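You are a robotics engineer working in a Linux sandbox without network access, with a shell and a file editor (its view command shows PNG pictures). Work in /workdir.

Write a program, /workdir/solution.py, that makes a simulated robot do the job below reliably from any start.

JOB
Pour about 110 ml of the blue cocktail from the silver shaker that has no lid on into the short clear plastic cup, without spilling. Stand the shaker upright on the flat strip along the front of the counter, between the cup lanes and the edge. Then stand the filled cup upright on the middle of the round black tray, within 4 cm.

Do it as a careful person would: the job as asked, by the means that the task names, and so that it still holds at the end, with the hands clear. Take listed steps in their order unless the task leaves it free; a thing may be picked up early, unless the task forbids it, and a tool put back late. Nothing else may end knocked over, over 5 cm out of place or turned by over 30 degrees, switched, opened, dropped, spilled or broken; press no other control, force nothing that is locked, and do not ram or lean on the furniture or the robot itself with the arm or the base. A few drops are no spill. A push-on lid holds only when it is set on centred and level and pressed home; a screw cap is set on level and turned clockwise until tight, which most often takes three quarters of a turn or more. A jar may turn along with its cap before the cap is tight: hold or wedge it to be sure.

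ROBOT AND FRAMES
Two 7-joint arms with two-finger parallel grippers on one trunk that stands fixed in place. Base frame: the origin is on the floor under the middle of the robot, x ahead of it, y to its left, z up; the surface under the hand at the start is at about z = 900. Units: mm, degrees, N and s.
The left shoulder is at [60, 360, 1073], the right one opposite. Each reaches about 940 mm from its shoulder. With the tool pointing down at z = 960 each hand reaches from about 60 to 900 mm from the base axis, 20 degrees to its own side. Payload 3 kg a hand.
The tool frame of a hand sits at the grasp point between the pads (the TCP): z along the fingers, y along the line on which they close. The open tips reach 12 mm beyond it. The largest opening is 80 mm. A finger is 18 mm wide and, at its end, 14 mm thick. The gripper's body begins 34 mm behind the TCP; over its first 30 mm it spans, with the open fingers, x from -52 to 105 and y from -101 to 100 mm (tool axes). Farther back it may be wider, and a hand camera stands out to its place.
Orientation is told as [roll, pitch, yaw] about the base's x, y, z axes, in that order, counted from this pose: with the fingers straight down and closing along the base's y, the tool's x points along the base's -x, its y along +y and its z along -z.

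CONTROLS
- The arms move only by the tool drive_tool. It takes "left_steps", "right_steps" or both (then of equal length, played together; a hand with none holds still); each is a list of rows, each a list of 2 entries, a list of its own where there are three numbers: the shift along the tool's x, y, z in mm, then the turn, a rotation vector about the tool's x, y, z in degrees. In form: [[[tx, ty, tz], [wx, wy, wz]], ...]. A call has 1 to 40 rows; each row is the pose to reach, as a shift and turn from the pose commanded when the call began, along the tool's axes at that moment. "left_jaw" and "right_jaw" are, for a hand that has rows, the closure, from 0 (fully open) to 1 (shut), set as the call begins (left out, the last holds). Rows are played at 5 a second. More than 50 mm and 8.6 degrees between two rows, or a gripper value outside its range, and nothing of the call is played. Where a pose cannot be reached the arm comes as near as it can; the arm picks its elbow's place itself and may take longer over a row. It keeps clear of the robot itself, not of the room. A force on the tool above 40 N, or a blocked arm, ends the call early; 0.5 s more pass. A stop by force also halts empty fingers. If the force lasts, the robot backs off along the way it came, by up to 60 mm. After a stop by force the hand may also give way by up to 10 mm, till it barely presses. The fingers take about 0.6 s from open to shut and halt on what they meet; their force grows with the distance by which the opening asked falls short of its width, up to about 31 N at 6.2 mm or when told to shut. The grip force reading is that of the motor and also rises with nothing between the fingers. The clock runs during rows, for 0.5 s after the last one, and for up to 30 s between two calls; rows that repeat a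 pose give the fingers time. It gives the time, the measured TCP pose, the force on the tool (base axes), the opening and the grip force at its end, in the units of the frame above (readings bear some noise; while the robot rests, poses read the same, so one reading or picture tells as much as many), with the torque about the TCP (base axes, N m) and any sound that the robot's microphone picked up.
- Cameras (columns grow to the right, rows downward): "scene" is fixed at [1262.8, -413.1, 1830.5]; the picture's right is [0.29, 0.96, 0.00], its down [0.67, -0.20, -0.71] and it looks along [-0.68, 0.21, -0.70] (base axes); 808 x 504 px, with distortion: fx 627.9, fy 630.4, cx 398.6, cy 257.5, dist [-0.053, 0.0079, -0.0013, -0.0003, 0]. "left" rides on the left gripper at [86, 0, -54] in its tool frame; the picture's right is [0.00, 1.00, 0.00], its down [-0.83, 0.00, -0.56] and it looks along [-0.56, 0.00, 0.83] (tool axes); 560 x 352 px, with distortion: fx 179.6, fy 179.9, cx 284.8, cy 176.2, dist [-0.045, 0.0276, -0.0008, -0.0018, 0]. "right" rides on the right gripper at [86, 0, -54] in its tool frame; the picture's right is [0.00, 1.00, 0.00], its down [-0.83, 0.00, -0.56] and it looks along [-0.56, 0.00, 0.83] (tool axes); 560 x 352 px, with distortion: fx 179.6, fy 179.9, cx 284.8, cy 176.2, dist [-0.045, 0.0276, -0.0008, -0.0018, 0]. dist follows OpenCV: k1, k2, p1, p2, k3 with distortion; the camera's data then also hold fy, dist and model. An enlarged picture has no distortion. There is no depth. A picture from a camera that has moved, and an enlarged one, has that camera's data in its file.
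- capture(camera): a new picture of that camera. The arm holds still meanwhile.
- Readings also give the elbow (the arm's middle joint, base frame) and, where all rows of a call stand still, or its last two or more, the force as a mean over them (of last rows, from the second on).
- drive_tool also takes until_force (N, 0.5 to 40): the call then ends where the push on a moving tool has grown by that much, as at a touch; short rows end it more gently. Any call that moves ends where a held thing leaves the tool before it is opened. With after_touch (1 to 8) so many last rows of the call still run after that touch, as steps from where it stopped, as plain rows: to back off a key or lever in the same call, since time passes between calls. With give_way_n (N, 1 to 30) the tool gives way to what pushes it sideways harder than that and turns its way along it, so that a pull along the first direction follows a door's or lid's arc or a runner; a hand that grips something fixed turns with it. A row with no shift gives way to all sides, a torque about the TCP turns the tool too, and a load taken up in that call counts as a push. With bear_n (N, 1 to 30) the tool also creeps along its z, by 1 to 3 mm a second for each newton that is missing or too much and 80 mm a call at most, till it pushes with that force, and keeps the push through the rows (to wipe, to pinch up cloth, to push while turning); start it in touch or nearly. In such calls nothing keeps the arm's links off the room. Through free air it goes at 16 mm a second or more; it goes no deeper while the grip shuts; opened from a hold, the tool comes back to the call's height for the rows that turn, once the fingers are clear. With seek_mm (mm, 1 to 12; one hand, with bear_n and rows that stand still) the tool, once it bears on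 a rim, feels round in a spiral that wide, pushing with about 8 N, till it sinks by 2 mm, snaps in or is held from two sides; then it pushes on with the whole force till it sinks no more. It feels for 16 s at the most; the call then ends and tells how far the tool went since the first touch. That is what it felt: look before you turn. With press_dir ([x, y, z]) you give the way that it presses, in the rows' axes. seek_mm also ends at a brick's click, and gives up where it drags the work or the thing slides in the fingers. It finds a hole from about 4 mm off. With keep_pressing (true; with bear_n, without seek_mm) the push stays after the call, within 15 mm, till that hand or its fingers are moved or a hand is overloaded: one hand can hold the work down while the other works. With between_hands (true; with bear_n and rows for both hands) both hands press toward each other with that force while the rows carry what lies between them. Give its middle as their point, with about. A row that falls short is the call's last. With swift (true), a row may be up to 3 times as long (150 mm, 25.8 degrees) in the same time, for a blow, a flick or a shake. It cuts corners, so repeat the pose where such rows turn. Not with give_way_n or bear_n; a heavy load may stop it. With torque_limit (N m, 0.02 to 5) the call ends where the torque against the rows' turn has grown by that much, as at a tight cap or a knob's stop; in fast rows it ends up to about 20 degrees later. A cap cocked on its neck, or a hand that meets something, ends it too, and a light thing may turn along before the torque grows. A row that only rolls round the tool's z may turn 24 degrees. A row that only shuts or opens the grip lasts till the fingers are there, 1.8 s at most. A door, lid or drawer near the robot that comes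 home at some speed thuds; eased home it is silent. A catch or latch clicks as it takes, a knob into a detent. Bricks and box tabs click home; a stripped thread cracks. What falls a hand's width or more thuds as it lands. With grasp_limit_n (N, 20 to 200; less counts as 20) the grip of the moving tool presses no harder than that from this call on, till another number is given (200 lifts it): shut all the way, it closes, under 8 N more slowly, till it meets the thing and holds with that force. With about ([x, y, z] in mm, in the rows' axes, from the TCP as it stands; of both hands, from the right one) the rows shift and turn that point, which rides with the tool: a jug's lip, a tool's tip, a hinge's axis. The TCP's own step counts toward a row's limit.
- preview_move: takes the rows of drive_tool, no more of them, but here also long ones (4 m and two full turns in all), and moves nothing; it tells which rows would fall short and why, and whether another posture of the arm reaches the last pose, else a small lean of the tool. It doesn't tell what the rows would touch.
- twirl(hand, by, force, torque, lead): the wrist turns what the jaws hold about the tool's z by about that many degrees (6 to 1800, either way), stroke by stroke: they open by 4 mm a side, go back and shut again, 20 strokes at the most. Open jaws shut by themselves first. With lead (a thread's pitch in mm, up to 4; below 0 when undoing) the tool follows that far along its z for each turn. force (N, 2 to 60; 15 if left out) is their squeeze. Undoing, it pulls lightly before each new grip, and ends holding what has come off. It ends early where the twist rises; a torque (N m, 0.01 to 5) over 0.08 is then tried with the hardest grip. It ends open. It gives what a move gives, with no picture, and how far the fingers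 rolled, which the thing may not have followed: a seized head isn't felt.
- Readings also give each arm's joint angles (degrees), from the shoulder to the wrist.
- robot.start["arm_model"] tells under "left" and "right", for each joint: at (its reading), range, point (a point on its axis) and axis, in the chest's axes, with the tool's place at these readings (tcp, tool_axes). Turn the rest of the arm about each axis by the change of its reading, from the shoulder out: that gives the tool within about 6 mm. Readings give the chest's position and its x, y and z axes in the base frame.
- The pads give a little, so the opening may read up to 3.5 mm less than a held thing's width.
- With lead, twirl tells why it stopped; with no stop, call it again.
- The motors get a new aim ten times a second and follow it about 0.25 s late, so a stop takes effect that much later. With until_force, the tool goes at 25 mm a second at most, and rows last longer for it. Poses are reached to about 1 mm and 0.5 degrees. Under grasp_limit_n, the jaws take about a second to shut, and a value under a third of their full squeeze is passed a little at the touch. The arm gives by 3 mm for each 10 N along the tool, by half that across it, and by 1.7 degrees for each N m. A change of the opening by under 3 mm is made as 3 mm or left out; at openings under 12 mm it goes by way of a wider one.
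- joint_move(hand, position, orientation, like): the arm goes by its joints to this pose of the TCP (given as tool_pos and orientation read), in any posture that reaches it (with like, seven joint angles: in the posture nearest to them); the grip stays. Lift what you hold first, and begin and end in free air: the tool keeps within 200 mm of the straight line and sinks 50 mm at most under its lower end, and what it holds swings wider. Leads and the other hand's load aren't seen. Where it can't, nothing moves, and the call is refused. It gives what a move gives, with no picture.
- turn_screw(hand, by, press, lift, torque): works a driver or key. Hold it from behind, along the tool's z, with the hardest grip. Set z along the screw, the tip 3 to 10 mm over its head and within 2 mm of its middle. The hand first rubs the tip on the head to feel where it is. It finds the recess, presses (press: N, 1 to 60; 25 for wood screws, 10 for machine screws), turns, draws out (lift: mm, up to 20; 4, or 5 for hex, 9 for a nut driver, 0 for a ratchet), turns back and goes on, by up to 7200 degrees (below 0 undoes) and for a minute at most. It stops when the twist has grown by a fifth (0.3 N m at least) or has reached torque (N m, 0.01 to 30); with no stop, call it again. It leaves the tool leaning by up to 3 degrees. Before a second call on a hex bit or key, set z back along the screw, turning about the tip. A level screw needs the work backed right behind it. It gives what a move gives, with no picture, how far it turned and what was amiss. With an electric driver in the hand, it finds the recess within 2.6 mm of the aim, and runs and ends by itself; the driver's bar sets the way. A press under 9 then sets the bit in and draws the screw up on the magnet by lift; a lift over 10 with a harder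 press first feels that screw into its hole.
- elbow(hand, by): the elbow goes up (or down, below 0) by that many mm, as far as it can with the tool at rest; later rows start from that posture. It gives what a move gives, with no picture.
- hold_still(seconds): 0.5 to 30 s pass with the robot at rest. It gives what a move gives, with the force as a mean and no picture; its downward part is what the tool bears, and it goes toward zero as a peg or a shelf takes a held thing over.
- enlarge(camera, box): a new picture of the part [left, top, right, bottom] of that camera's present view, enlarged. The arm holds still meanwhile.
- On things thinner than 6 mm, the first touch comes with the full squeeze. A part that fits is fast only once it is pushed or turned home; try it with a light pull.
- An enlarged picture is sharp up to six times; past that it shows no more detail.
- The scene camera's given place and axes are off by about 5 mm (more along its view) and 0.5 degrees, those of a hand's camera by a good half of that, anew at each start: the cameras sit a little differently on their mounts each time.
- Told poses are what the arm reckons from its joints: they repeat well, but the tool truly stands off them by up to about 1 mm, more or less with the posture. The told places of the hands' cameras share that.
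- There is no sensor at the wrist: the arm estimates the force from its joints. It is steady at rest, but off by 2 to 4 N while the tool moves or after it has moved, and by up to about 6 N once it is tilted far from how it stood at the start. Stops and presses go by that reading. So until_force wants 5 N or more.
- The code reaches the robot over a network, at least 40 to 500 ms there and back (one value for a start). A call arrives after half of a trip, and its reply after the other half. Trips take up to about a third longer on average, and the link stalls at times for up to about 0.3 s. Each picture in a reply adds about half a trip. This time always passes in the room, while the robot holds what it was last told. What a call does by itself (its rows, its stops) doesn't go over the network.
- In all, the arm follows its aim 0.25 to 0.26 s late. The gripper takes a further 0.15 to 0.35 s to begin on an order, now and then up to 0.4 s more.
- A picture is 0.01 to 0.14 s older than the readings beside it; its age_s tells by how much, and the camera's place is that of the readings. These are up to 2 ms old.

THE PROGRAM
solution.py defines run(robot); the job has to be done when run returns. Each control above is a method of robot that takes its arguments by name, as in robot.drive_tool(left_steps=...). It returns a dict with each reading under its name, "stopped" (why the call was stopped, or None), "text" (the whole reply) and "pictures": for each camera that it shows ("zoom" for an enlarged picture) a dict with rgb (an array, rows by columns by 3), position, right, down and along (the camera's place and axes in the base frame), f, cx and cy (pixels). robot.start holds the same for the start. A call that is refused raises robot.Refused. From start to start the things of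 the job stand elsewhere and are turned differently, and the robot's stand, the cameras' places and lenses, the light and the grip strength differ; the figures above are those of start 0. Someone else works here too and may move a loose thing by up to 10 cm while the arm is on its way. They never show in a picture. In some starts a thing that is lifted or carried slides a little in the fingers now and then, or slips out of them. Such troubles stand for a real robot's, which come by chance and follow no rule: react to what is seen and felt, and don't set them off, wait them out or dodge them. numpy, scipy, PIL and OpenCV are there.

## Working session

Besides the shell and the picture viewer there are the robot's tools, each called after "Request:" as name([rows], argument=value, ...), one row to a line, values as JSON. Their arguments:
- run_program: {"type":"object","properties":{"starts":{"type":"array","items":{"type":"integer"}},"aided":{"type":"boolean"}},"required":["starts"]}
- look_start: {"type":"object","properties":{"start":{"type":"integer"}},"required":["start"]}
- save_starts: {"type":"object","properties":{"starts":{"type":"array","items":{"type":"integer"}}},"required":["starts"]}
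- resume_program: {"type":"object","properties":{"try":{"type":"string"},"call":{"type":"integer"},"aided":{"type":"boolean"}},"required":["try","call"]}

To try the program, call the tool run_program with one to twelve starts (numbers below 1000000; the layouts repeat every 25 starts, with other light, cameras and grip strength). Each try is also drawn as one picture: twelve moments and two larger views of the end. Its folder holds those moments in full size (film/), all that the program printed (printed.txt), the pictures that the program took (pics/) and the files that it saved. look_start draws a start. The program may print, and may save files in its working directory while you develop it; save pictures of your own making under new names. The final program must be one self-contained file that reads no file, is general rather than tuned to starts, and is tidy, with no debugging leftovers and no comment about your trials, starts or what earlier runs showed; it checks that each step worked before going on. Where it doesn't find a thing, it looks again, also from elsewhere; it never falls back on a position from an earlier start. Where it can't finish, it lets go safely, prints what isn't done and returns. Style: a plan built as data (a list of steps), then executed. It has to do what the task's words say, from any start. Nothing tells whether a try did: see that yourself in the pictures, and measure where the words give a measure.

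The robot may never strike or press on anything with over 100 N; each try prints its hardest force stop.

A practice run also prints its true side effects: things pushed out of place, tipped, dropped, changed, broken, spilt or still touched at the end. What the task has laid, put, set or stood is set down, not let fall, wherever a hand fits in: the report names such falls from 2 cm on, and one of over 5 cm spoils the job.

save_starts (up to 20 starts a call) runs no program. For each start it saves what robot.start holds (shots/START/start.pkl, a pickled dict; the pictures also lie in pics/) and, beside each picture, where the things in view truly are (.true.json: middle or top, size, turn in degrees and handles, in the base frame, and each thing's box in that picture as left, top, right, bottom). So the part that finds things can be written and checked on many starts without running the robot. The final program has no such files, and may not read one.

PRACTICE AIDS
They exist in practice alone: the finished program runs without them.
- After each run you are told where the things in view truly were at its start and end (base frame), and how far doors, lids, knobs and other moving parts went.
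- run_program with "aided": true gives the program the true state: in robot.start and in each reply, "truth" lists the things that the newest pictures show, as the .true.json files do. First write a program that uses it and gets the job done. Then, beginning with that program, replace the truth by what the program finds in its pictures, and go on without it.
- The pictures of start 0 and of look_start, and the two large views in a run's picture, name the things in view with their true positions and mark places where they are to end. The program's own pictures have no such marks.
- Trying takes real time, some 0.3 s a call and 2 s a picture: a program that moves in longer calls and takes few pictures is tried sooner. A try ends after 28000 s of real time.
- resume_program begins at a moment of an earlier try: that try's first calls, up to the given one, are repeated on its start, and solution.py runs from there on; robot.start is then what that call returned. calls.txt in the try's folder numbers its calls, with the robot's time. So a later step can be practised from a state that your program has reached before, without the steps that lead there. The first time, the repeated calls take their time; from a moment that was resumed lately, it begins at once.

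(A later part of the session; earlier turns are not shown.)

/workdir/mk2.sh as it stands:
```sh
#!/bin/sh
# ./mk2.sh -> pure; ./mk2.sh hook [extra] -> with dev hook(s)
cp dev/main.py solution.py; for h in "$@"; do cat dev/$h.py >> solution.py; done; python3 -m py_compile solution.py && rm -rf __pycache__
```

View /workdir/runs/025_start223/film.png

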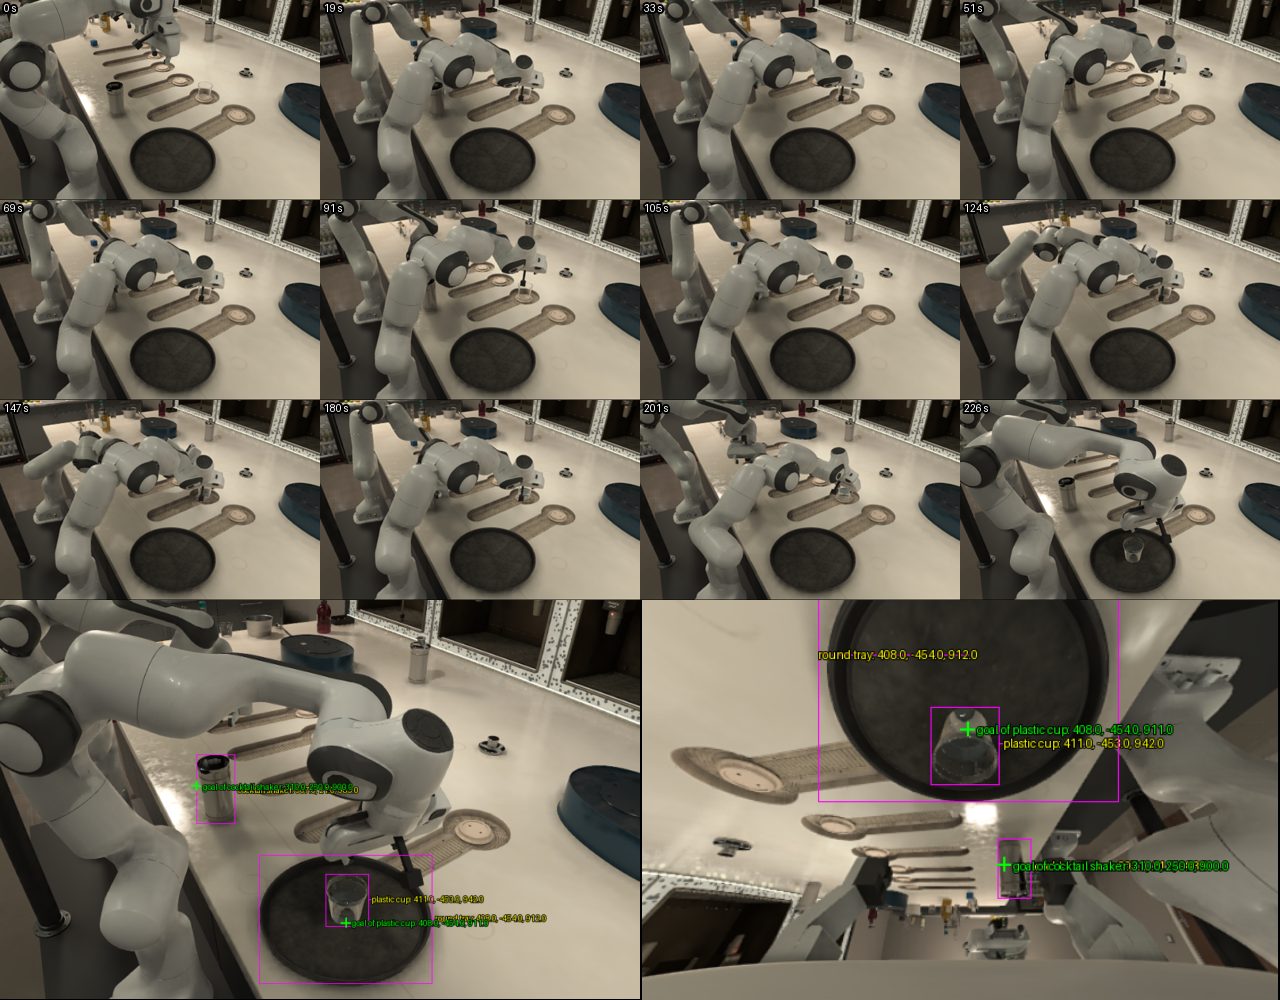

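```bash
cd /workdir; for r in runs/025_*; do echo == $r; grep -E "check_grip|pick_shaker \[|check_cup|pick_cup \[|find_tray \[|find_tray/" $r/log.txt | grep -E "^  " | cut -c1-90; done
```

```text
== runs/025_start200
  pick_shaker [ 401.5   34.  1034.3] 0.75
  check_grip [70.8 -0.4  7.6] 0.74
  check_grip [70.6 -1.1  7. ] 0.70
  find_tray/tray_middle [ 428.2 -396.2  920. ] 0.85
  pick_cup [835.  -24.3 895.2] 0.86
  carry_cup/find_tray/tray_middle [ 425.2 -397.   920. ] 0.82
  check_cup/tray_middle [ 424.5 -396.2  920. ] 0.77
  check_cup [ 429.2 -398.2  980. ] 0.49
== runs/025_start213
  pick_shaker [ 389.8   17.8 1034.6] 0.61
  check_grip [72.2 -0.9  3.4] 0.55
  check_grip [72.9 -0.9  2.7] 0.51
  find_tray/tray_middle [ 396.8 -417.2  920. ] 0.84
  pick_cup [831.9 -75.4 895. ] 0.89
  carry_cup/find_tray/tray_middle [ 400.5 -418.8  920. ] 0.83
  check_cup/tray_middle [ 394.5 -413.5  920. ] 0.77
  check_cup [ 398.8 -420.8  980. ] 0.46
== runs/025_start217
  pick_shaker [ 248.8   51.  1033.8] 0.66
  check_grip [71.  -1.8  6. ] 0.53
  check_grip [72.9  1.2  4.8] 0.60
  find_tray/tray_middle [ 396.  -403.8  920. ] 0.87
  pick_cup [834.2 -73.6 895.4] 0.87
  carry_cup/find_tray/tray_middle [ 397.5 -404.5  920. ] 0.85
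  check_cup/tray_middle [ 392.2 -398.5  920. ] 0.77
  check_cup [ 396.  -402.8  980. ] 0.44
== runs/025_start218
  pick_shaker [ 290.   -11.2 1033.6] 0.57
  check_grip [73.5  0.9  3.7] 0.57
  check_grip [73.4  1.2  5.1] 0.62
  find_tray/tray_middle [ 339.8 -370.   920. ] 0.88
  pick_cup [ 830.4 -121.6  895.6] 0.79
  carry_cup/find_tray/tray_middle [ 339.8 -370.8  920. ] 0.84
  check_cup/tray_middle [ 337.5 -363.2  920. ] 0.73
  check_cup [ 341.8 -370.5  980. ] 0.48
== runs/025_start219
  pick_shaker [ 399.5   61.8 1034. ] 0.60
  check_grip [69.9  0.4  8.7] 0.58
  check_grip [71.4 -1.8  9.2] 0.38
  find_tray/tray_middle [ 411.  -397.8  920. ] 0.89
  pick_cup [830.1 -76.1 896. ] 0.85
  carry_cup/find_tray/tray_middle [ 408.8 -400.   920. ] 0.87
  check_cup/tray_middle [ 406.5 -397.8  920. ] 0.76
  check_cup [ 412.  -400.2  980. ] 0.47
== runs/025_start220
  pick_shaker [ 342.    35.5 1033.6] 0.55
  check_grip [72.7  1.   4.5] 0.62
  check_grip [72.7  0.5  5.7] 0.64
  find_tray/tray_middle [ 401.2 -577.8  920. ] 0.80
  pick_cup [831.8 -77.2 895.4] 0.82
  carry_cup/find_tray/tray_middle [ 401.2 -577.8  920. ] 0.79
  check_cup/tray_middle [ 399.  -579.2  920. ] 0.77
  check_cup [ 402.2 -580.2  980. ] 0.45
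== runs/025_start221
  pick_shaker [ 345.2  -25.8 1033.6] 0.66
  check_grip [73.5  1.5  4.1] 0.59
  check_grip [68.3  0.   8.4] 0.56
  find_tray/tray_middle [ 404.2 -400.8  920. ] 0.87
  pick_cup [830.7 -75.8 895.6] 0.88
  carry_cup/find_tray/tray_middle [ 408.8 -401.5  920. ] 0.86
  check_cup/tray_middle [ 406.5 -396.2  920. ] 0.79
  check_cup [ 408.2 -403.2  980. ] 0.49
== runs/025_start222
  pick_shaker [ 353.8   -4.5 1035. ] 0.63
  check_grip [72.4 -0.4  5.1] 0.52
  check_grip [73.1  0.   4.7] 0.59
  find_tray/tray_middle [ 393.  -400.8  920. ] 0.89
  pick_cup [832.7 -75.2 895.5] 0.91
  carry_cup/find_tray/tray_middle [ 393.  -401.5  920. ] 0.86
  check_cup/tray_middle [ 393.  -402.2  920. ] 0.77
  check_cup [ 395.5 -401.8  980. ] 0.42
== runs/025_start223
  pick_shaker [ 325.   -44.5 1034.8] 0.63
  check_grip [49.8  0.1  5.1] 0.66
  pick_shaker [ 306.8   17.8 1034. ] 0.58
  check_grip [42.   0.4  5.8] 0.60
  pick_shaker [ 308.2   19.5 1034.8] 0.59
  check_grip [74.2  1.   2.6] 0.58
  check_grip [70.   0.2  5.8] 0.50
  find_tray/tray_middle [ 411.8 -454.8  920. ] 0.84
  pick_cup [ 829.9 -126.1  893.4] 0.89
  carry_cup/find_tray/tray_middle [ 409.5 -455.5  920. ] 0.81
  check_cup/tray_middle [ 407.2 -457.   920. ] 0.77
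  check_cup [ 411.2 -458.2  980. ] 0.49
== runs/025_start224
  pick_shaker [ 338.5  -29.8 1036. ] 0.52
  check_grip [71.3  0.8  5.8] 0.65
  check_grip [65.6 -0.1  4.1] 0.30
  find_tray/tray_middle [ 379.5 -298.   920. ] 0.96
  pick_cup [836.2 -74.8 895. ] 0.83
  carry_cup/find_tray/tray_middle [ 379.5 -295.8  920. ] 0.85
  check_cup/tray_middle [ 378.8 -295.8  920. ] 0.73
  check_cup [ 382.  -299.5  980. ] 0.50
```

```bash
cd /workdir && ./mk2.sh && cmp solution.py dev/main.py && grep -nE "open\(|pickle|truth|json|import " solution.py; python3 -m pyflakes solution.py 2>&1 | head; awk 'length>120' solution.py | wc -l
```

```text
8:from collections import namedtuple
10:import cv2
11:import numpy as np
12:from scipy.ndimage import map_coordinates
13:from scipy.spatial.transform import Rotation
python3.13: No module named pyflakes
0
```

Request:
run_program(starts=[301,302,303,304,305,306,307,308,309,310,311,312])

```text
start 301: the program ran to its end; ended at 132 s after 89 calls; force stops 0; side effects: none; picture: runs/026_start301/film.png
truly, at the start (base frame, mm): cocktail shaker middle [388.0, 80.0, 983.0], turned 35.0 degrees; plastic cup middle [833.0, -24.0, 933.0], turned -90.0 degrees; counter front strip top [310.0, 350.0, 900.0], turned -90.0 degrees; round tray middle [374.0, -241.0, 912.0], turned 11.0 degrees
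truly, at the end (base frame, mm): cocktail shaker middle [307.0, 80.0, 983.0], turned 12.0 degrees; plastic cup middle [378.0, -248.0, 942.0], turned 36.0 degrees; counter front strip top [310.0, 350.0, 900.0], turned -90.0 degrees; round tray middle [374.0, -241.0, 912.0], turned 11.0 degrees
truly, parts that move: fifth cup carrier slides from 0 (shut) to 335 (open) mm: 0 at the start, 0 to 0 on the way, 0 at the end; sixth cup carrier slides from 0 (shut) to 377 (open) mm: 0 at the start, 0 to 0 on the way, 0 at the end; fourth cup carrier slides from 0 (shut) to 319 (open) mm: 0 at the start, 0 to 0 on the way, 0 at the end; third cup carrier slides from 0 (shut) to 318 (open) mm: 0 at the start, 0 to 0 on the way, 0 at the end
Done, with 107 ml in the cup.

start 302: the program ran to its end; ended at 156 s after 85 calls; force stops 0; side effects: none; picture: runs/026_start302/film.png
truly, at the start (base frame, mm): cocktail shaker middle [259.0, 37.0, 983.0], turned -154.0 degrees; plastic cup middle [833.0, -74.0, 933.0], turned -90.0 degrees; counter front strip top [310.0, 300.0, 900.0], turned -90.0 degrees; round tray middle [358.0, -408.0, 912.0], turned 38.0 degrees
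truly, at the end (base frame, mm): cocktail shaker middle [308.0, 19.0, 983.0], turned -140.0 degrees; plastic cup middle [359.0, -405.0, 942.0], turned 11.0 degrees; counter front strip top [310.0, 300.0, 900.0], turned -90.0 degrees; round tray middle [358.0, -408.0, 912.0], turned 38.0 degrees
truly, parts that move: fifth cup carrier slides from 0 (shut) to 335 (open) mm: 0 at the start, 0 to 0 on the way, 0 at the end; sixth cup carrier slides from 0 (shut) to 377 (open) mm: 0 at the start, 0 to 0 on the way, 0 at the end; fourth cup carrier slides from 0 (shut) to 319 (open) mm: 0 at the start, 0 to 0 on the way, 0 at the end; third cup carrier slides from 0 (shut) to 318 (open) mm: 0 at the start, 0 to 0 on the way, 0 at the end
Done, with 113 ml in the cup.

start 303: the program ran to its end; ended at 158 s after 88 calls; force stops 0; side effects: none; picture: runs/026_start303/film.png
truly, at the start (base frame, mm): cocktail shaker middle [399.0, -44.0, 983.0], turned -117.0 degrees; plastic cup middle [833.0, -124.0, 933.0], turned -90.0 degrees; counter front strip top [310.0, 250.0, 900.0], turned -90.0 degrees; round tray middle [416.0, -480.0, 912.0], turned -75.0 degrees
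truly, at the end (base frame, mm): cocktail shaker middle [307.0, 21.0, 983.0], turned -131.0 degrees; plastic cup middle [421.0, -481.0, 942.0], turned -24.0 degrees; counter front strip top [310.0, 250.0, 900.0], turned -90.0 degrees; round tray middle [416.0, -480.0, 912.0], turned -75.0 degrees
truly, parts that move: fifth cup carrier slides from 0 (shut) to 335 (open) mm: 0 at the start, 0 to 0 on the way, 0 at the end; fourth cup carrier slides from 0 (shut) to 319 (open) mm: 0 at the start, 0 to 0 on the way, 0 at the end; sixth cup carrier slides from 0 (shut) to 377 (open) mm: 0 at the start, 0 to 0 on the way, 0 at the end; third cup carrier slides from 0 (shut) to 318 (open) mm: 0 at the start, 0 to 0 on the way, 0 at the end
Done, with 111 ml in the cup.

start 304: the program ran to its end; ended at 154 s after 89 calls; force stops 0; side effects: none; picture: runs/026_start304/film.png
truly, at the start (base frame, mm): cocktail shaker middle [266.0, -6.0, 983.0], turned -164.0 degrees; plastic cup middle [833.0, -123.0, 933.0], turned -90.0 degrees; counter front strip top [310.0, 250.0, 900.0], turned -90.0 degrees; round tray middle [352.0, -486.0, 912.0], turned -110.0 degrees
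truly, at the end (base frame, mm): cocktail shaker middle [307.0, 21.0, 983.0], turned -161.0 degrees; plastic cup middle [354.0, -489.0, 942.0], turned 0.0 degrees; round tray middle [352.0, -486.0, 912.0], turned -110.0 degrees
truly, parts that move: fifth cup carrier slides from 0 (shut) to 335 (open) mm: 0 at the start, 0 to 0 on the way, 0 at the end; fourth cup carrier slides from 0 (shut) to 319 (open) mm: 0 at the start, 0 to 0 on the way, 0 at the end; sixth cup carrier slides from 0 (shut) to 377 (open) mm: 0 at the start, 0 to 0 on the way, 0 at the end; third cup carrier slides from 0 (shut) to 318 (open) mm: 0 at the start, 0 to 0 on the way, 0 at the end
Done, with 109 ml in the cup.

start 305: the program ran to its end; ended at 157 s after 88 calls; force stops 0; side effects: none; picture: runs/026_start305/film.png
truly, at the start (base frame, mm): cocktail shaker middle [382.0, -11.0, 983.0], turned 129.0 degrees; plastic cup middle [883.0, -123.0, 933.0], turned -90.0 degrees; counter front strip top [360.0, 250.0, 900.0], turned -90.0 degrees; round tray middle [417.0, -452.0, 912.0], turned -145.0 degrees
truly, at the end (base frame, mm): cocktail shaker middle [360.0, 22.0, 983.0], turned 129.0 degrees; plastic cup middle [420.0, -453.0, 942.0], turned -20.0 degrees; counter front strip top [360.0, 250.0, 900.0], turned -90.0 degrees; round tray middle [417.0, -452.0, 912.0], turned -145.0 degrees
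truly, parts that move: fifth cup carrier slides from 0 (shut) to 335 (open) mm: 0 at the start, 0 to 0 on the way, 0 at the end; fourth cup carrier slides from 0 (shut) to 319 (open) mm: 0 at the start, 0 to 0 on the way, 0 at the end; sixth cup carrier slides from 0 (shut) to 377 (open) mm: 0 at the start, 0 to 0 on the way, 0 at the end; third cup carrier slides from 0 (shut) to 318 (open) mm: 0 at the start, 0 to 0 on the way, 0 at the end
Done, with 112 ml in the cup.

start 306: the program ran to its end; ended at 129 s after 85 calls; force stops 0; side effects: none; picture: runs/026_start306/film.png
truly, at the start (base frame, mm): cocktail shaker middle [472.0, -73.0, 983.0], turned -162.0 degrees; plastic cup middle [883.0, -123.0, 933.0], turned -90.0 degrees; counter front strip top [360.0, 250.0, 900.0], turned -90.0 degrees; round tray middle [459.0, -453.0, 912.0], turned 128.0 degrees; fourth cup carrier middle [870.0, 110.0, 886.0], slid to 0.0 (shut 0.0, open 319.0); third cup carrier middle [868.0, 342.0, 886.0], slid to 0.0 (shut 0.0, open 318.0)
truly, at the end (base frame, mm): cocktail shaker middle [356.0, 19.0, 983.0], turned -168.0 degrees; plastic cup middle [462.0, -457.0, 942.0], turned -20.0 degrees; counter front strip top [360.0, 250.0, 900.0], turned -90.0 degrees; round tray middle [459.0, -453.0, 912.0], turned 128.0 degrees
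truly, parts that move: fourth cup carrier slides from 0 (shut) to 319 (open) mm: 0 at the start, 0 to 0 on the way, 0 at the end; third cup carrier slides from 0 (shut) to 318 (open) mm: 0 at the start, 0 to 0 on the way, 0 at the end; fifth cup carrier slides from 0 (shut) to 335 (open) mm: 0 at the start, 0 to 0 on the way, 0 at the end; sixth cup carrier slides from 0 (shut) to 377 (open) mm: 0 at the start, 0 to 0 on the way, 0 at the end
Done, with 108 ml in the cup.

start 307: the program ran to its end; ended at 125 s after 85 calls; force stops 0; side effects: none; picture: runs/026_start307/film.png
truly, at the start (base frame, mm): cocktail shaker middle [411.0, -28.0, 983.0], turned -105.0 degrees; plastic cup middle [833.0, -123.0, 933.0], turned -90.0 degrees; counter front strip top [310.0, 250.0, 900.0], turned -90.0 degrees; round tray middle [402.0, -461.0, 912.0], turned 148.0 degrees; fourth cup carrier middle [820.0, 110.0, 886.0], slid to 0.0 (shut 0.0, open 319.0); third cup carrier middle [818.0, 342.0, 886.0], slid to 0.0 (shut 0.0, open 318.0)
truly, at the end (base frame, mm): cocktail shaker middle [303.0, 17.0, 983.0], turned -117.0 degrees; plastic cup middle [401.0, -460.0, 942.0], turned -23.0 degrees; counter front strip top [310.0, 250.0, 900.0], turned -90.0 degrees; round tray middle [402.0, -461.0, 912.0], turned 148.0 degrees
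truly, parts that move: fourth cup carrier slides from 0 (shut) to 319 (open) mm: 0 at the start, 0 to 0 on the way, 0 at the end; third cup carrier slides from 0 (shut) to 318 (open) mm: 0 at the start, 0 to 0 on the way, 0 at the end; fifth cup carrier slides from 0 (shut) to 335 (open) mm: 0 at the start, 0 to 0 on the way, 0 at the end; sixth cup carrier slides from 0 (shut) to 377 (open) mm: 0 at the start, 0 to 0 on the way, 0 at the end
Done, with 110 ml in the cup.

start 308: the program ran to its end; ended at 120 s after 82 calls; force stops 0; side effects: none; picture: runs/026_start308/film.png
truly, at the start (base frame, mm): cocktail shaker middle [346.0, -40.0, 983.0], turned 144.0 degrees; plastic cup middle [833.0, -74.0, 933.0], turned -90.0 degrees; counter front strip top [310.0, 300.0, 900.0], turned -90.0 degrees; round tray middle [394.0, -401.0, 912.0], turned -69.0 degrees; fourth cup carrier middle [820.0, 160.0, 886.0], slid to 0.0 (shut 0.0, open 319.0)
truly, at the end (base frame, mm): cocktail shaker middle [304.0, 21.0, 983.0], turned 134.0 degrees; plastic cup middle [392.0, -401.0, 942.0], turned 12.0 degrees; counter front strip top [310.0, 300.0, 900.0], turned -90.0 degrees; round tray middle [394.0, -401.0, 912.0], turned -69.0 degrees
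truly, parts that move: fourth cup carrier slides from 0 (shut) to 319 (open) mm: 0 at the start, 0 to 0 on the way, 0 at the end; fifth cup carrier slides from 0 (shut) to 335 (open) mm: 0 at the start, 0 to 0 on the way, 0 at the end; sixth cup carrier slides from 0 (shut) to 377 (open) mm: 0 at the start, 0 to 0 on the way, 0 at the end; third cup carrier slides from 0 (shut) to 318 (open) mm: 0 at the start, 0 to 0 on the way, 0 at the end
Done, with 107 ml in the cup.

start 309: the program ran to its end; ended at 136 s after 92 calls; force stops 0; side effects: none; picture: runs/026_start309/film.png
truly, at the start (base frame, mm): cocktail shaker middle [292.0, 84.0, 983.0], turned -115.0 degrees; plastic cup middle [833.0, -24.0, 933.0], turned -90.0 degrees; counter front strip top [310.0, 350.0, 900.0], turned -90.0 degrees; round tray middle [376.0, -541.0, 912.0], turned 111.0 degrees
truly, at the end (base frame, mm): cocktail shaker middle [303.0, 16.0, 983.0], turned -116.0 degrees; plastic cup middle [375.0, -540.0, 942.0], turned -43.0 degrees; counter front strip top [310.0, 350.0, 900.0], turned -90.0 degrees; round tray middle [376.0, -541.0, 912.0], turned 111.0 degrees
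truly, parts that move: fifth cup carrier slides from 0 (shut) to 335 (open) mm: 0 at the start, 0 to 0 on the way, 0 at the end; sixth cup carrier slides from 0 (shut) to 377 (open) mm: 0 at the start, 0 to 0 on the way, 0 at the end; fourth cup carrier slides from 0 (shut) to 319 (open) mm: 0 at the start, 0 to 0 on the way, 0 at the end; third cup carrier slides from 0 (shut) to 318 (open) mm: 0 at the start, 0 to 0 on the way, 0 at the end
Done, with 108 ml in the cup.

start 310: the program ran to its end; ended at 143 s after 95 calls; force stops 0; side effects: none; picture: runs/026_start310/film.png
truly, at the start (base frame, mm): cocktail shaker middle [436.0, -20.0, 983.0], turned 30.0 degrees; plastic cup middle [833.0, -74.0, 933.0], turned -90.0 degrees; counter front strip top [310.0, 300.0, 900.0], turned -90.0 degrees; round tray middle [341.0, -427.0, 912.0], turned -92.0 degrees
truly, at the end (base frame, mm): cocktail shaker middle [307.0, 21.0, 983.0], turned 13.0 degrees; plastic cup middle [345.0, -427.0, 942.0], turned 7.0 degrees; counter front strip top [310.0, 300.0, 900.0], turned -90.0 degrees; round tray middle [341.0, -427.0, 912.0], turned -92.0 degrees
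truly, parts that move: fifth cup carrier slides from 0 (shut) to 335 (open) mm: 0 at the start, 0 to 0 on the way, 0 at the end; sixth cup carrier slides from 0 (shut) to 377 (open) mm: 0 at the start, 0 to 0 on the way, 0 at the end; fourth cup carrier slides from 0 (shut) to 319 (open) mm: 0 at the start, 0 to 0 on the way, 0 at the end; third cup carrier slides from 0 (shut) to 318 (open) mm: 0 at the start, 0 to 0 on the way, 0 at the end
Done, with 109 ml in the cup.

start 311: the program ran to its end; ended at 154 s after 85 calls; force stops 0; side effects: none; picture: runs/026_start311/film.png
truly, at the start (base frame, mm): cocktail shaker middle [311.0, 11.0, 983.0], turned 34.0 degrees; plastic cup middle [833.0, -73.0, 933.0], turned -90.0 degrees; counter front strip top [310.0, 300.0, 900.0], turned -90.0 degrees; round tray middle [405.0, -402.0, 912.0], turned 54.0 degrees
truly, at the end (base frame, mm): cocktail shaker middle [307.0, 20.0, 983.0], turned 34.0 degrees; plastic cup middle [408.0, -401.0, 942.0], turned -16.0 degrees; counter front strip top [310.0, 300.0, 900.0], turned -90.0 degrees; round tray middle [405.0, -402.0, 912.0], turned 54.0 degrees
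truly, parts that move: fifth cup carrier slides from 0 (shut) to 335 (open) mm: 0 at the start, 0 to 0 on the way, 0 at the end; sixth cup carrier slides from 0 (shut) to 377 (open) mm: 0 at the start, 0 to 0 on the way, 0 at the end; fourth cup carrier slides from 0 (shut) to 319 (open) mm: 0 at the start, 0 to 0 on the way, 0 at the end; third cup carrier slides from 0 (shut) to 318 (open) mm: 0 at the start, 0 to 0 on the way, 0 at the end
Done, with 109 ml in the cup.

start 312: the program ran to its end; ended at 161 s after 88 calls; force stops 0; side effects: none; picture: runs/026_start312/film.png
truly, at the start (base frame, mm): cocktail shaker middle [289.0, -43.0, 983.0], turned 97.0 degrees; plastic cup middle [833.0, -73.0, 933.0], turned -90.0 degrees; counter front strip top [310.0, 300.0, 900.0], turned -90.0 degrees; round tray middle [386.0, -451.0, 912.0], turned 123.0 degrees
truly, at the end (base frame, mm): cocktail shaker middle [305.0, 19.0, 983.0], turned 89.0 degrees; plastic cup middle [386.0, -451.0, 942.0], turned 5.0 degrees; counter front strip top [310.0, 300.0, 900.0], turned -90.0 degrees; round tray middle [386.0, -451.0, 912.0], turned 123.0 degrees
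truly, parts that move: fifth cup carrier slides from 0 (shut) to 335 (open) mm: 0 at the start, 0 to 0 on the way, 0 at the end; sixth cup carrier slides from 0 (shut) to 377 (open) mm: 0 at the start, 0 to 0 on the way, 0 at the end; fourth cup carrier slides from 0 (shut) to 319 (open) mm: 0 at the start, 0 to 0 on the way, 0 at the end; third cup carrier slides from 0 (shut) to 318 (open) mm: 0 at the start, 0 to 0 on the way, 0 at the end
Done, with 108 ml in the cup.
```

Request:
run_program(starts=[313,314,315,316,317,318,319,320,321,322,323,324])

```text
start 313: the program ran to its end; ended at 153 s after 85 calls; force stops 0; side effects: none; picture: runs/027_start313/film.png
truly, at the start (base frame, mm): cocktail shaker middle [390.0, 20.0, 983.0], turned 174.0 degrees; plastic cup middle [833.0, -74.0, 933.0], turned -90.0 degrees; counter front strip top [310.0, 300.0, 900.0], turned -90.0 degrees; round tray middle [394.0, -415.0, 912.0], turned -40.0 degrees; fourth cup carrier middle [820.0, 160.0, 886.0], slid to 0.0 (shut 0.0, open 319.0); third cup carrier middle [819.0, 391.0, 886.0], slid to 0.0 (shut 0.0, open 318.0)
truly, at the end (base frame, mm): cocktail shaker middle [307.0, 21.0, 983.0], turned 154.0 degrees; plastic cup middle [394.0, -412.0, 942.0], turned 11.0 degrees; counter front strip top [310.0, 300.0, 900.0], turned -90.0 degrees; round tray middle [394.0, -415.0, 912.0], turned -40.0 degrees
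truly, parts that move: fourth cup carrier slides from 0 (shut) to 319 (open) mm: 0 at the start, 0 to 0 on the way, 0 at the end; third cup carrier slides from 0 (shut) to 318 (open) mm: 0 at the start, 0 to 0 on the way, 0 at the end; fifth cup carrier slides from 0 (shut) to 335 (open) mm: 0 at the start, 0 to 0 on the way, 0 at the end; sixth cup carrier slides from 0 (shut) to 377 (open) mm: 0 at the start, 0 to 0 on the way, 0 at the end
Done, with 108 ml in the cup.

start 314: the program ran to its end; ended at 174 s after 85 calls; force stops 0; side effects: none; picture: runs/027_start314/film.png
truly, at the start (base frame, mm): cocktail shaker middle [403.0, 54.0, 983.0], turned -55.0 degrees; plastic cup middle [833.0, -24.0, 933.0], turned -90.0 degrees; counter front strip top [310.0, 350.0, 900.0], turned -90.0 degrees; round tray middle [375.0, -357.0, 912.0], turned -41.0 degrees
truly, at the end (base frame, mm): cocktail shaker middle [305.0, 22.0, 983.0], turned -77.0 degrees; plastic cup middle [376.0, -356.0, 942.0], turned 17.0 degrees; counter front strip top [310.0, 350.0, 900.0], turned -90.0 degrees; round tray middle [375.0, -357.0, 912.0], turned -41.0 degrees
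truly, parts that move: fifth cup carrier slides from 0 (shut) to 335 (open) mm: 0 at the start, 0 to 0 on the way, 0 at the end; sixth cup carrier slides from 0 (shut) to 377 (open) mm: 0 at the start, 0 to 0 on the way, 0 at the end; fourth cup carrier slides from 0 (shut) to 319 (open) mm: 0 at the start, 0 to 0 on the way, 0 at the end; third cup carrier slides from 0 (shut) to 318 (open) mm: 0 at the start, 0 to 0 on the way, 0 at the end
Done, with 107 ml in the cup.

start 315: the program ran to its end; ended at 137 s after 85 calls; force stops 0; side effects: none; picture: runs/027_start315/film.png
truly, at the start (base frame, mm): cocktail shaker middle [245.0, 64.0, 983.0], turned 114.0 degrees; plastic cup middle [833.0, -24.0, 933.0], turned -90.0 degrees; counter front strip top [310.0, 350.0, 900.0], turned -90.0 degrees; round tray middle [404.0, -398.0, 912.0], turned 57.0 degrees
truly, at the end (base frame, mm): cocktail shaker middle [308.0, 18.0, 983.0], turned 139.0 degrees; plastic cup middle [403.0, -397.0, 942.0], turned -20.0 degrees; counter front strip top [310.0, 350.0, 900.0], turned -90.0 degrees; round tray middle [404.0, -398.0, 912.0], turned 57.0 degrees
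truly, parts that move: fifth cup carrier slides from 0 (shut) to 335 (open) mm: 0 at the start, 0 to 0 on the way, 0 at the end; sixth cup carrier slides from 0 (shut) to 377 (open) mm: 0 at the start, 0 to 0 on the way, 0 at the end; fourth cup carrier slides from 0 (shut) to 319 (open) mm: 0 at the start, 0 to 0 on the way, 0 at the end; third cup carrier slides from 0 (shut) to 318 (open) mm: 0 at the start, 0 to 0 on the way, 0 at the end
Done, with 108 ml in the cup.

start 316: the program ran to its end; ended at 150 s after 88 calls; force stops 0; side effects: none; picture: runs/027_start316/film.png
truly, at the start (base frame, mm): cocktail shaker middle [360.0, 8.0, 983.0], turned -72.0 degrees; plastic cup middle [833.0, -74.0, 933.0], turned -90.0 degrees; counter front strip top [310.0, 300.0, 900.0], turned -90.0 degrees; round tray middle [412.0, -413.0, 912.0], turned -64.0 degrees; fourth cup carrier middle [820.0, 160.0, 886.0], slid to 0.0 (shut 0.0, open 319.0)
truly, at the end (base frame, mm): cocktail shaker middle [307.0, 19.0, 983.0], turned -90.0 degrees; plastic cup middle [411.0, -410.0, 942.0], turned -19.0 degrees; counter front strip top [310.0, 300.0, 900.0], turned -90.0 degrees; round tray middle [412.0, -413.0, 912.0], turned -64.0 degrees
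truly, parts that move: fourth cup carrier slides from 0 (shut) to 319 (open) mm: 0 at the start, 0 to 0 on the way, 0 at the end; fifth cup carrier slides from 0 (shut) to 335 (open) mm: 0 at the start, 0 to 0 on the way, 0 at the end; sixth cup carrier slides from 0 (shut) to 377 (open) mm: 0 at the start, 0 to 0 on the way, 0 at the end; third cup carrier slides from 0 (shut) to 318 (open) mm: 0 at the start, 0 to 0 on the way, 0 at the end
Done, with 109 ml in the cup.

start 317: the program ran to its end; ended at 144 s after 91 calls; force stops 0; side effects: none; picture: runs/027_start317/film.png
truly, at the start (base frame, mm): cocktail shaker middle [251.0, 55.0, 983.0], turned -150.0 degrees; plastic cup middle [833.0, -73.0, 933.0], turned -90.0 degrees; counter front strip top [310.0, 300.0, 900.0], turned -90.0 degrees; round tray middle [395.0, -405.0, 912.0], turned 75.0 degrees
truly, at the end (base frame, mm): cocktail shaker middle [306.0, 22.0, 983.0], turned -134.0 degrees; plastic cup middle [396.0, -403.0, 942.0], turned 12.0 degrees; counter front strip top [310.0, 300.0, 900.0], turned -90.0 degrees; round tray middle [395.0, -405.0, 912.0], turned 75.0 degrees
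truly, parts that move: fifth cup carrier slides from 0 (shut) to 335 (open) mm: 0 at the start, 0 to 0 on the way, 0 at the end; sixth cup carrier slides from 0 (shut) to 377 (open) mm: 0 at the start, 0 to 0 on the way, 0 at the end; fourth cup carrier slides from 0 (shut) to 319 (open) mm: 0 at the start, 0 to 0 on the way, 0 at the end; third cup carrier slides from 0 (shut) to 318 (open) mm: 0 at the start, 0 to 0 on the way, 0 at the end
Done, with 106 ml in the cup.

start 318: the program ran to its end; ended at 140 s after 88 calls; force stops 0; side effects: none; picture: runs/027_start318/film.png
truly, at the start (base frame, mm): cocktail shaker middle [291.0, -7.0, 983.0], turned 83.0 degrees; plastic cup middle [833.0, -124.0, 933.0], turned -90.0 degrees; counter front strip top [310.0, 250.0, 900.0], turned -90.0 degrees; round tray middle [336.0, -367.0, 912.0], turned -170.0 degrees
truly, at the end (base frame, mm): cocktail shaker middle [303.0, 19.0, 983.0], turned 89.0 degrees; plastic cup middle [337.0, -370.0, 942.0], turned 21.0 degrees; counter front strip top [310.0, 250.0, 900.0], turned -90.0 degrees; round tray middle [336.0, -367.0, 912.0], turned -170.0 degrees
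truly, parts that move: fifth cup carrier slides from 0 (shut) to 335 (open) mm: 0 at the start, 0 to 0 on the way, 0 at the end; fourth cup carrier slides from 0 (shut) to 319 (open) mm: 0 at the start, 0 to 0 on the way, 0 at the end; sixth cup carrier slides from 0 (shut) to 377 (open) mm: 0 at the start, 0 to 0 on the way, 0 at the end; third cup carrier slides from 0 (shut) to 318 (open) mm: 0 at the start, 0 to 0 on the way, 0 at the end
Done, with 106 ml in the cup.

start 319: the program ran to its end; ended at 175 s after 112 calls; force stops 0; side effects: none; picture: runs/027_start319/film.png
truly, at the start (base frame, mm): cocktail shaker middle [399.0, 66.0, 983.0], turned -9.0 degrees; plastic cup middle [833.0, -73.0, 933.0], turned -90.0 degrees; counter front strip top [310.0, 300.0, 900.0], turned -90.0 degrees; round tray middle [406.0, -399.0, 912.0], turned 153.0 degrees; fourth cup carrier middle [820.0, 160.0, 886.0], slid to 0.0 (shut 0.0, open 319.0)
truly, at the end (base frame, mm): cocktail shaker middle [308.0, 22.0, 983.0], turned -28.0 degrees; plastic cup middle [409.0, -405.0, 942.0], turned -17.0 degrees; counter front strip top [310.0, 300.0, 900.0], turned -90.0 degrees; round tray middle [406.0, -399.0, 912.0], turned 153.0 degrees
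truly, parts that move: fourth cup carrier slides from 0 (shut) to 319 (open) mm: 0 at the start, 0 to 0 on the way, 0 at the end; fifth cup carrier slides from 0 (shut) to 335 (open) mm: 0 at the start, 0 to 0 on the way, 0 at the end; sixth cup carrier slides from 0 (shut) to 377 (open) mm: 0 at the start, 0 to 0 on the way, 0 at the end; third cup carrier slides from 0 (shut) to 318 (open) mm: 0 at the start, 0 to 0 on the way, 0 at the end
While trying to pour 110 ml into the cup: the shaker has slid in the fingers.
Done, with 106 ml in the cup.

start 320: the program ran to its end; ended at 167 s after 92 calls; force stops 0; side effects: none; picture: runs/027_start320/film.png
truly, at the start (base frame, mm): cocktail shaker middle [345.0, 40.0, 983.0], turned 151.0 degrees; plastic cup middle [833.0, -73.0, 933.0], turned -90.0 degrees; counter front strip top [310.0, 300.0, 900.0], turned -90.0 degrees; round tray middle [397.0, -582.0, 912.0], turned -5.0 degrees
truly, at the end (base frame, mm): cocktail shaker middle [309.0, 19.0, 983.0], turned 144.0 degrees; plastic cup middle [401.0, -574.0, 942.0], turned -42.0 degrees; counter front strip top [310.0, 300.0, 900.0], turned -90.0 degrees; round tray middle [397.0, -582.0, 912.0], turned -5.0 degrees
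truly, parts that move: fifth cup carrier slides from 0 (shut) to 335 (open) mm: 0 at the start, 0 to 0 on the way, 0 at the end; sixth cup carrier slides from 0 (shut) to 377 (open) mm: 0 at the start, 0 to 0 on the way, 0 at the end; fourth cup carrier slides from 0 (shut) to 319 (open) mm: 0 at the start, 0 to 0 on the way, 0 at the end; third cup carrier slides from 0 (shut) to 318 (open) mm: 0 at the start, 0 to 0 on the way, 0 at the end
Done, with 113 ml in the cup.

start 321: the program ran to its end; ended at 151 s after 88 calls; force stops 0; side effects: none; picture: runs/027_start321/film.png
truly, at the start (base frame, mm): cocktail shaker middle [347.0, -22.0, 983.0], turned 78.0 degrees; plastic cup middle [833.0, -73.0, 933.0], turned -90.0 degrees; counter front strip top [310.0, 300.0, 900.0], turned -90.0 degrees; round tray middle [405.0, -400.0, 912.0], turned -82.0 degrees
truly, at the end (base frame, mm): cocktail shaker middle [305.0, 22.0, 983.0], turned 65.0 degrees; plastic cup middle [406.0, -402.0, 942.0], turned -17.0 degrees; counter front strip top [310.0, 300.0, 900.0], turned -90.0 degrees; round tray middle [405.0, -400.0, 912.0], turned -82.0 degrees
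truly, parts that move: fifth cup carrier slides from 0 (shut) to 335 (open) mm: 0 at the start, 0 to 0 on the way, 0 at the end; sixth cup carrier slides from 0 (shut) to 377 (open) mm: 0 at the start, 0 to 0 on the way, 0 at the end; fourth cup carrier slides from 0 (shut) to 319 (open) mm: 0 at the start, 0 to 0 on the way, 0 at the end; third cup carrier slides from 0 (shut) to 318 (open) mm: 0 at the start, 0 to 0 on the way, 0 at the end
Done, with 112 ml in the cup.

start 322: the program ran to its end; ended at 195 s after 115 calls; force stops 0; side effects: none; picture: runs/027_start322/film.png
truly, at the start (base frame, mm): cocktail shaker middle [350.0, -4.0, 983.0], turned 169.0 degrees; plastic cup middle [833.0, -73.0, 933.0], turned -90.0 degrees; counter front strip top [310.0, 300.0, 900.0], turned -90.0 degrees; round tray middle [393.0, -401.0, 912.0], turned 155.0 degrees
truly, at the end (base frame, mm): cocktail shaker middle [308.0, 20.0, 983.0], turned 167.0 degrees; plastic cup middle [396.0, -398.0, 942.0], turned 13.0 degrees; counter front strip top [310.0, 300.0, 900.0], turned -90.0 degrees; round tray middle [393.0, -401.0, 912.0], turned 155.0 degrees
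truly, parts that move: fifth cup carrier slides from 0 (shut) to 335 (open) mm: 0 at the start, 0 to 0 on the way, 0 at the end; sixth cup carrier slides from 0 (shut) to 377 (open) mm: 0 at the start, 0 to 0 on the way, 0 at the end; fourth cup carrier slides from 0 (shut) to 319 (open) mm: 0 at the start, 0 to 0 on the way, 0 at the end; third cup carrier slides from 0 (shut) to 318 (open) mm: 0 at the start, 0 to 0 on the way, 0 at the end
While trying to pour 110 ml into the cup: the shaker has slid in the fingers.
Done, with 108 ml in the cup.

start 323: the program ran to its end; ended at 134 s after 88 calls; force stops 0; side effects: none; picture: runs/027_start323/film.png
truly, at the start (base frame, mm): cocktail shaker middle [325.0, -42.0, 983.0], turned 87.0 degrees; plastic cup middle [833.0, -123.0, 933.0], turned -90.0 degrees; counter front strip top [310.0, 250.0, 900.0], turned -90.0 degrees; round tray middle [408.0, -454.0, 912.0], turned -118.0 degrees; fourth cup carrier middle [820.0, 110.0, 886.0], slid to 0.0 (shut 0.0, open 319.0)
truly, at the end (base frame, mm): cocktail shaker middle [307.0, 21.0, 983.0], turned 78.0 degrees; plastic cup middle [409.0, -451.0, 942.0], turned -21.0 degrees; counter front strip top [310.0, 250.0, 900.0], turned -90.0 degrees; round tray middle [408.0, -454.0, 912.0], turned -118.0 degrees
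truly, parts that move: fourth cup carrier slides from 0 (shut) to 319 (open) mm: 0 at the start, 0 to 0 on the way, 0 at the end; fifth cup carrier slides from 0 (shut) to 335 (open) mm: 0 at the start, 0 to 0 on the way, 0 at the end; sixth cup carrier slides from 0 (shut) to 377 (open) mm: 0 at the start, 0 to 0 on the way, 0 at the end; third cup carrier slides from 0 (shut) to 318 (open) mm: 0 at the start, 0 to 0 on the way, 0 at the end
Done, with 108 ml in the cup.

start 324: the program ran to its end; ended at 131 s after 86 calls; force stops 0; side effects: none; picture: runs/027_start324/film.png
truly, at the start (base frame, mm): cocktail shaker middle [337.0, -31.0, 983.0], turned 100.0 degrees; plastic cup middle [833.0, -74.0, 933.0], turned -90.0 degrees; counter front strip top [310.0, 300.0, 900.0], turned -90.0 degrees; round tray middle [373.0, -294.0, 912.0], turned -5.0 degrees; fourth cup carrier middle [820.0, 160.0, 886.0], slid to 0.0 (shut 0.0, open 319.0); fifth cup carrier middle [834.0, -73.0, 886.0], slid to 0.0 (shut 0.0, open 335.0); sixth cup carrier middle [875.0, -305.0, 886.0], slid to 0.0 (shut 0.0, open 377.0)
truly, at the end (base frame, mm): cocktail shaker middle [309.0, 31.0, 983.0], turned 88.0 degrees; plastic cup middle [374.0, -295.0, 942.0], turned 32.0 degrees; counter front strip top [310.0, 300.0, 900.0], turned -90.0 degrees; round tray middle [373.0, -294.0, 912.0], turned -5.0 degrees
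truly, parts that move: fourth cup carrier slides from 0 (shut) to 319 (open) mm: 0 at the start, 0 to 0 on the way, 0 at the end; fifth cup carrier slides from 0 (shut) to 335 (open) mm: 0 at the start, 0 to 0 on the way, 0 at the end; sixth cup carrier slides from 0 (shut) to 377 (open) mm: 0 at the start, 0 to 0 on the way, 0 at the end; third cup carrier slides from 0 (shut) to 318 (open) mm: 0 at the start, 0 to 0 on the way, 0 at the end
Done, with 108 ml in the cup.
```

```bash
cd /workdir; cat dev/e9.py; cat mk.sh; tail -22 runs/026_start302/calls.txt | cut -c1-160
```

```text
def run(robot):
    b=C(robot); p,R=b.pose('right'); b.show('right')
    p=np.array([650,-400,1050.]); b.go('right',p,R)
    b.path('right',[(p,rv([a,0,0])@R) for a in np.arange(3,106,3)]); b.call('hold_still',seconds=6); b.show('right'); b.cap('right')
#!/bin/bash
cat /workdir/dev/lib.py /workdir/dev/$1.py > /workdir/solution.py
64 108.2 s drive_tool
65 110.3 s drive_tool
66 111.3 s drive_tool
67 116.1 s drive_tool
68 118.0 s drive_tool
69 118.3 s enlarge
70 118.8 s capture
71 120.9 s drive_tool
72 121.2 s enlarge
73 123.1 s drive_tool
74 125.1 s drive_tool
75 125.4 s enlarge
76 129.5 s drive_tool
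77 132.1 s drive_tool
78 134.9 s drive_tool
79 143.5 s drive_tool
80 143.8 s capture
81 147.0 s drive_tool
82 149.4 s drive_tool
83 154.2 s drive_tool
84 155.2 s drive_tool
85 155.5 s capture
```

```bash
cd /workdir && cp solution.py dev/final.py && tail -12 runs/027_start318/calls.txt && ./mk.sh e9
```

```text
77 111.2 s drive_tool
78 111.3 s enlarge
79 115.1 s drive_tool
80 117.8 s drive_tool
81 120.4 s drive_tool
82 128.5 s drive_tool
83 128.8 s capture
84 131.9 s drive_tool
85 134.2 s drive_tool
86 138.9 s drive_tool
87 139.7 s drive_tool
88 139.9 s capture
```

Request:
resume_program(try="026_start302", call=78)

```text
start 302: the program ran to its end; ended at 154 s after 4 calls; force stops 0; side effects: lane cup tipped; spilled 114 ml or g; lane cup is still touched; something was spilt; picture: runs/028_start302/film.png
truly, at the start (base frame, mm): cocktail shaker middle [259.0, 37.0, 983.0], turned -154.0 degrees; plastic cup middle [833.0, -74.0, 933.0], turned -90.0 degrees; counter front strip top [310.0, 300.0, 900.0], turned -90.0 degrees; round tray middle [358.0, -408.0, 912.0], turned 38.0 degrees
truly, at the end (base frame, mm): cocktail shaker middle [308.0, 19.0, 983.0], turned -140.0 degrees; plastic cup middle [650.0, -385.0, 1052.0], turned 87.0 degrees; counter front strip top [310.0, 300.0, 900.0], turned -90.0 degrees; round tray middle [358.0, -408.0, 912.0], turned 38.0 degrees; sixth cup carrier middle [875.0, -305.0, 886.0], slid to 0.0 (shut 0.0, open 377.0); fifth cup carrier middle [834.0, -73.0, 886.0], slid to 0.0 (shut 0.0, open 335.0)
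truly, parts that move: fifth cup carrier slides from 0 (shut) to 335 (open) mm: 0 at the start, 0 to 0 on the way, 0 at the end; sixth cup carrier slides from 0 (shut) to 377 (open) mm: 0 at the start, 0 to 0 on the way, 0 at the end; fourth cup carrier slides from 0 (shut) to 319 (open) mm: 0 at the start, 0 to 0 on the way, 0 at the end; third cup carrier slides from 0 (shut) to 318 (open) mm: 0 at the start, 0 to 0 on the way, 0 at the end
 t 134.9 right [833.6, -73.9, 994.7] [-0.3, -21.8, 20.5] F [0.0, 1.8, -0.9] T [-0.3, 0.09, -0.16] w 74.0 14.7 q [23.4, 45.3, -4.5, 69.1, 4.0, 44.0, -2.0] {}
 t 153.1 right [649.4, -400.0, 1047.8] [111.9, -13.0, -27.1] F [-1.0, -0.52, 0.39] T [-0.45, 0.22, -0.13] w 73.8 14.4 q [-20.0, 29.3, -6.5, 116.7, 101.4, 112.2, -66.9] {}
```

Request:
resume_program(try="027_start318", call=81)

```text
start 318: the program ran to its end; ended at 138 s after 4 calls; force stops 0; side effects: lane cup tipped; spilled 107 ml or g; lane cup is still touched; something was spilt; picture: runs/029_start318/film.png
truly, at the start (base frame, mm): cocktail shaker middle [291.0, -7.0, 983.0], turned 83.0 degrees; plastic cup middle [833.0, -124.0, 933.0], turned -90.0 degrees; counter front strip top [310.0, 250.0, 900.0], turned -90.0 degrees; round tray middle [336.0, -367.0, 912.0], turned -170.0 degrees
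truly, at the end (base frame, mm): cocktail shaker middle [303.0, 19.0, 983.0], turned 89.0 degrees; plastic cup middle [648.0, -385.0, 1055.0], turned 87.0 degrees; counter front strip top [310.0, 250.0, 900.0], turned -90.0 degrees; round tray middle [336.0, -367.0, 912.0], turned -170.0 degrees; sixth cup carrier middle [875.0, -355.0, 886.0], slid to 0.0 (shut 0.0, open 377.0); fifth cup carrier middle [834.0, -123.0, 886.0], slid to 0.0 (shut 0.0, open 335.0)
truly, parts that move: fifth cup carrier slides from 0 (shut) to 335 (open) mm: 0 at the start, 0 to 0 on the way, 0 at the end; fourth cup carrier slides from 0 (shut) to 319 (open) mm: 0 at the start, 0 to 0 on the way, 0 at the end; sixth cup carrier slides from 0 (shut) to 377 (open) mm: 0 at the start, 0 to 0 on the way, 0 at the end; third cup carrier slides from 0 (shut) to 318 (open) mm: 0 at the start, 0 to 0 on the way, 0 at the end
 t 120.4 right [833.9, -123.9, 991.9] [0.2, -21.9, 17.3] F [-0.5, -0.1, -2.2] T [0.03, -0.23, -0.12] w 72.5 15.2 q [20.7, 41.6, -5.1, 75.9, 5.4, 40.7, -3.2] {}
 t 137.8 right [648.9, -398.7, 1050.6] [110.8, -9.8, -26.2] F [0.28, -0.69, 1.11] T [-0.36, -0.1, 0.0] w 72.4 14.8 q [-18.0, 28.2, -8.5, 117.6, 102.1, 111.7, -63.2] {}
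```

```bash
cd /workdir && ./mk2.sh && cmp solution.py dev/final.py && echo restored && ls runs/027_start322/film | tail -5
```

```text
restored
07_107s.png
08_135s.png
09_152s.png
10_184s.png
11_195s.png
```

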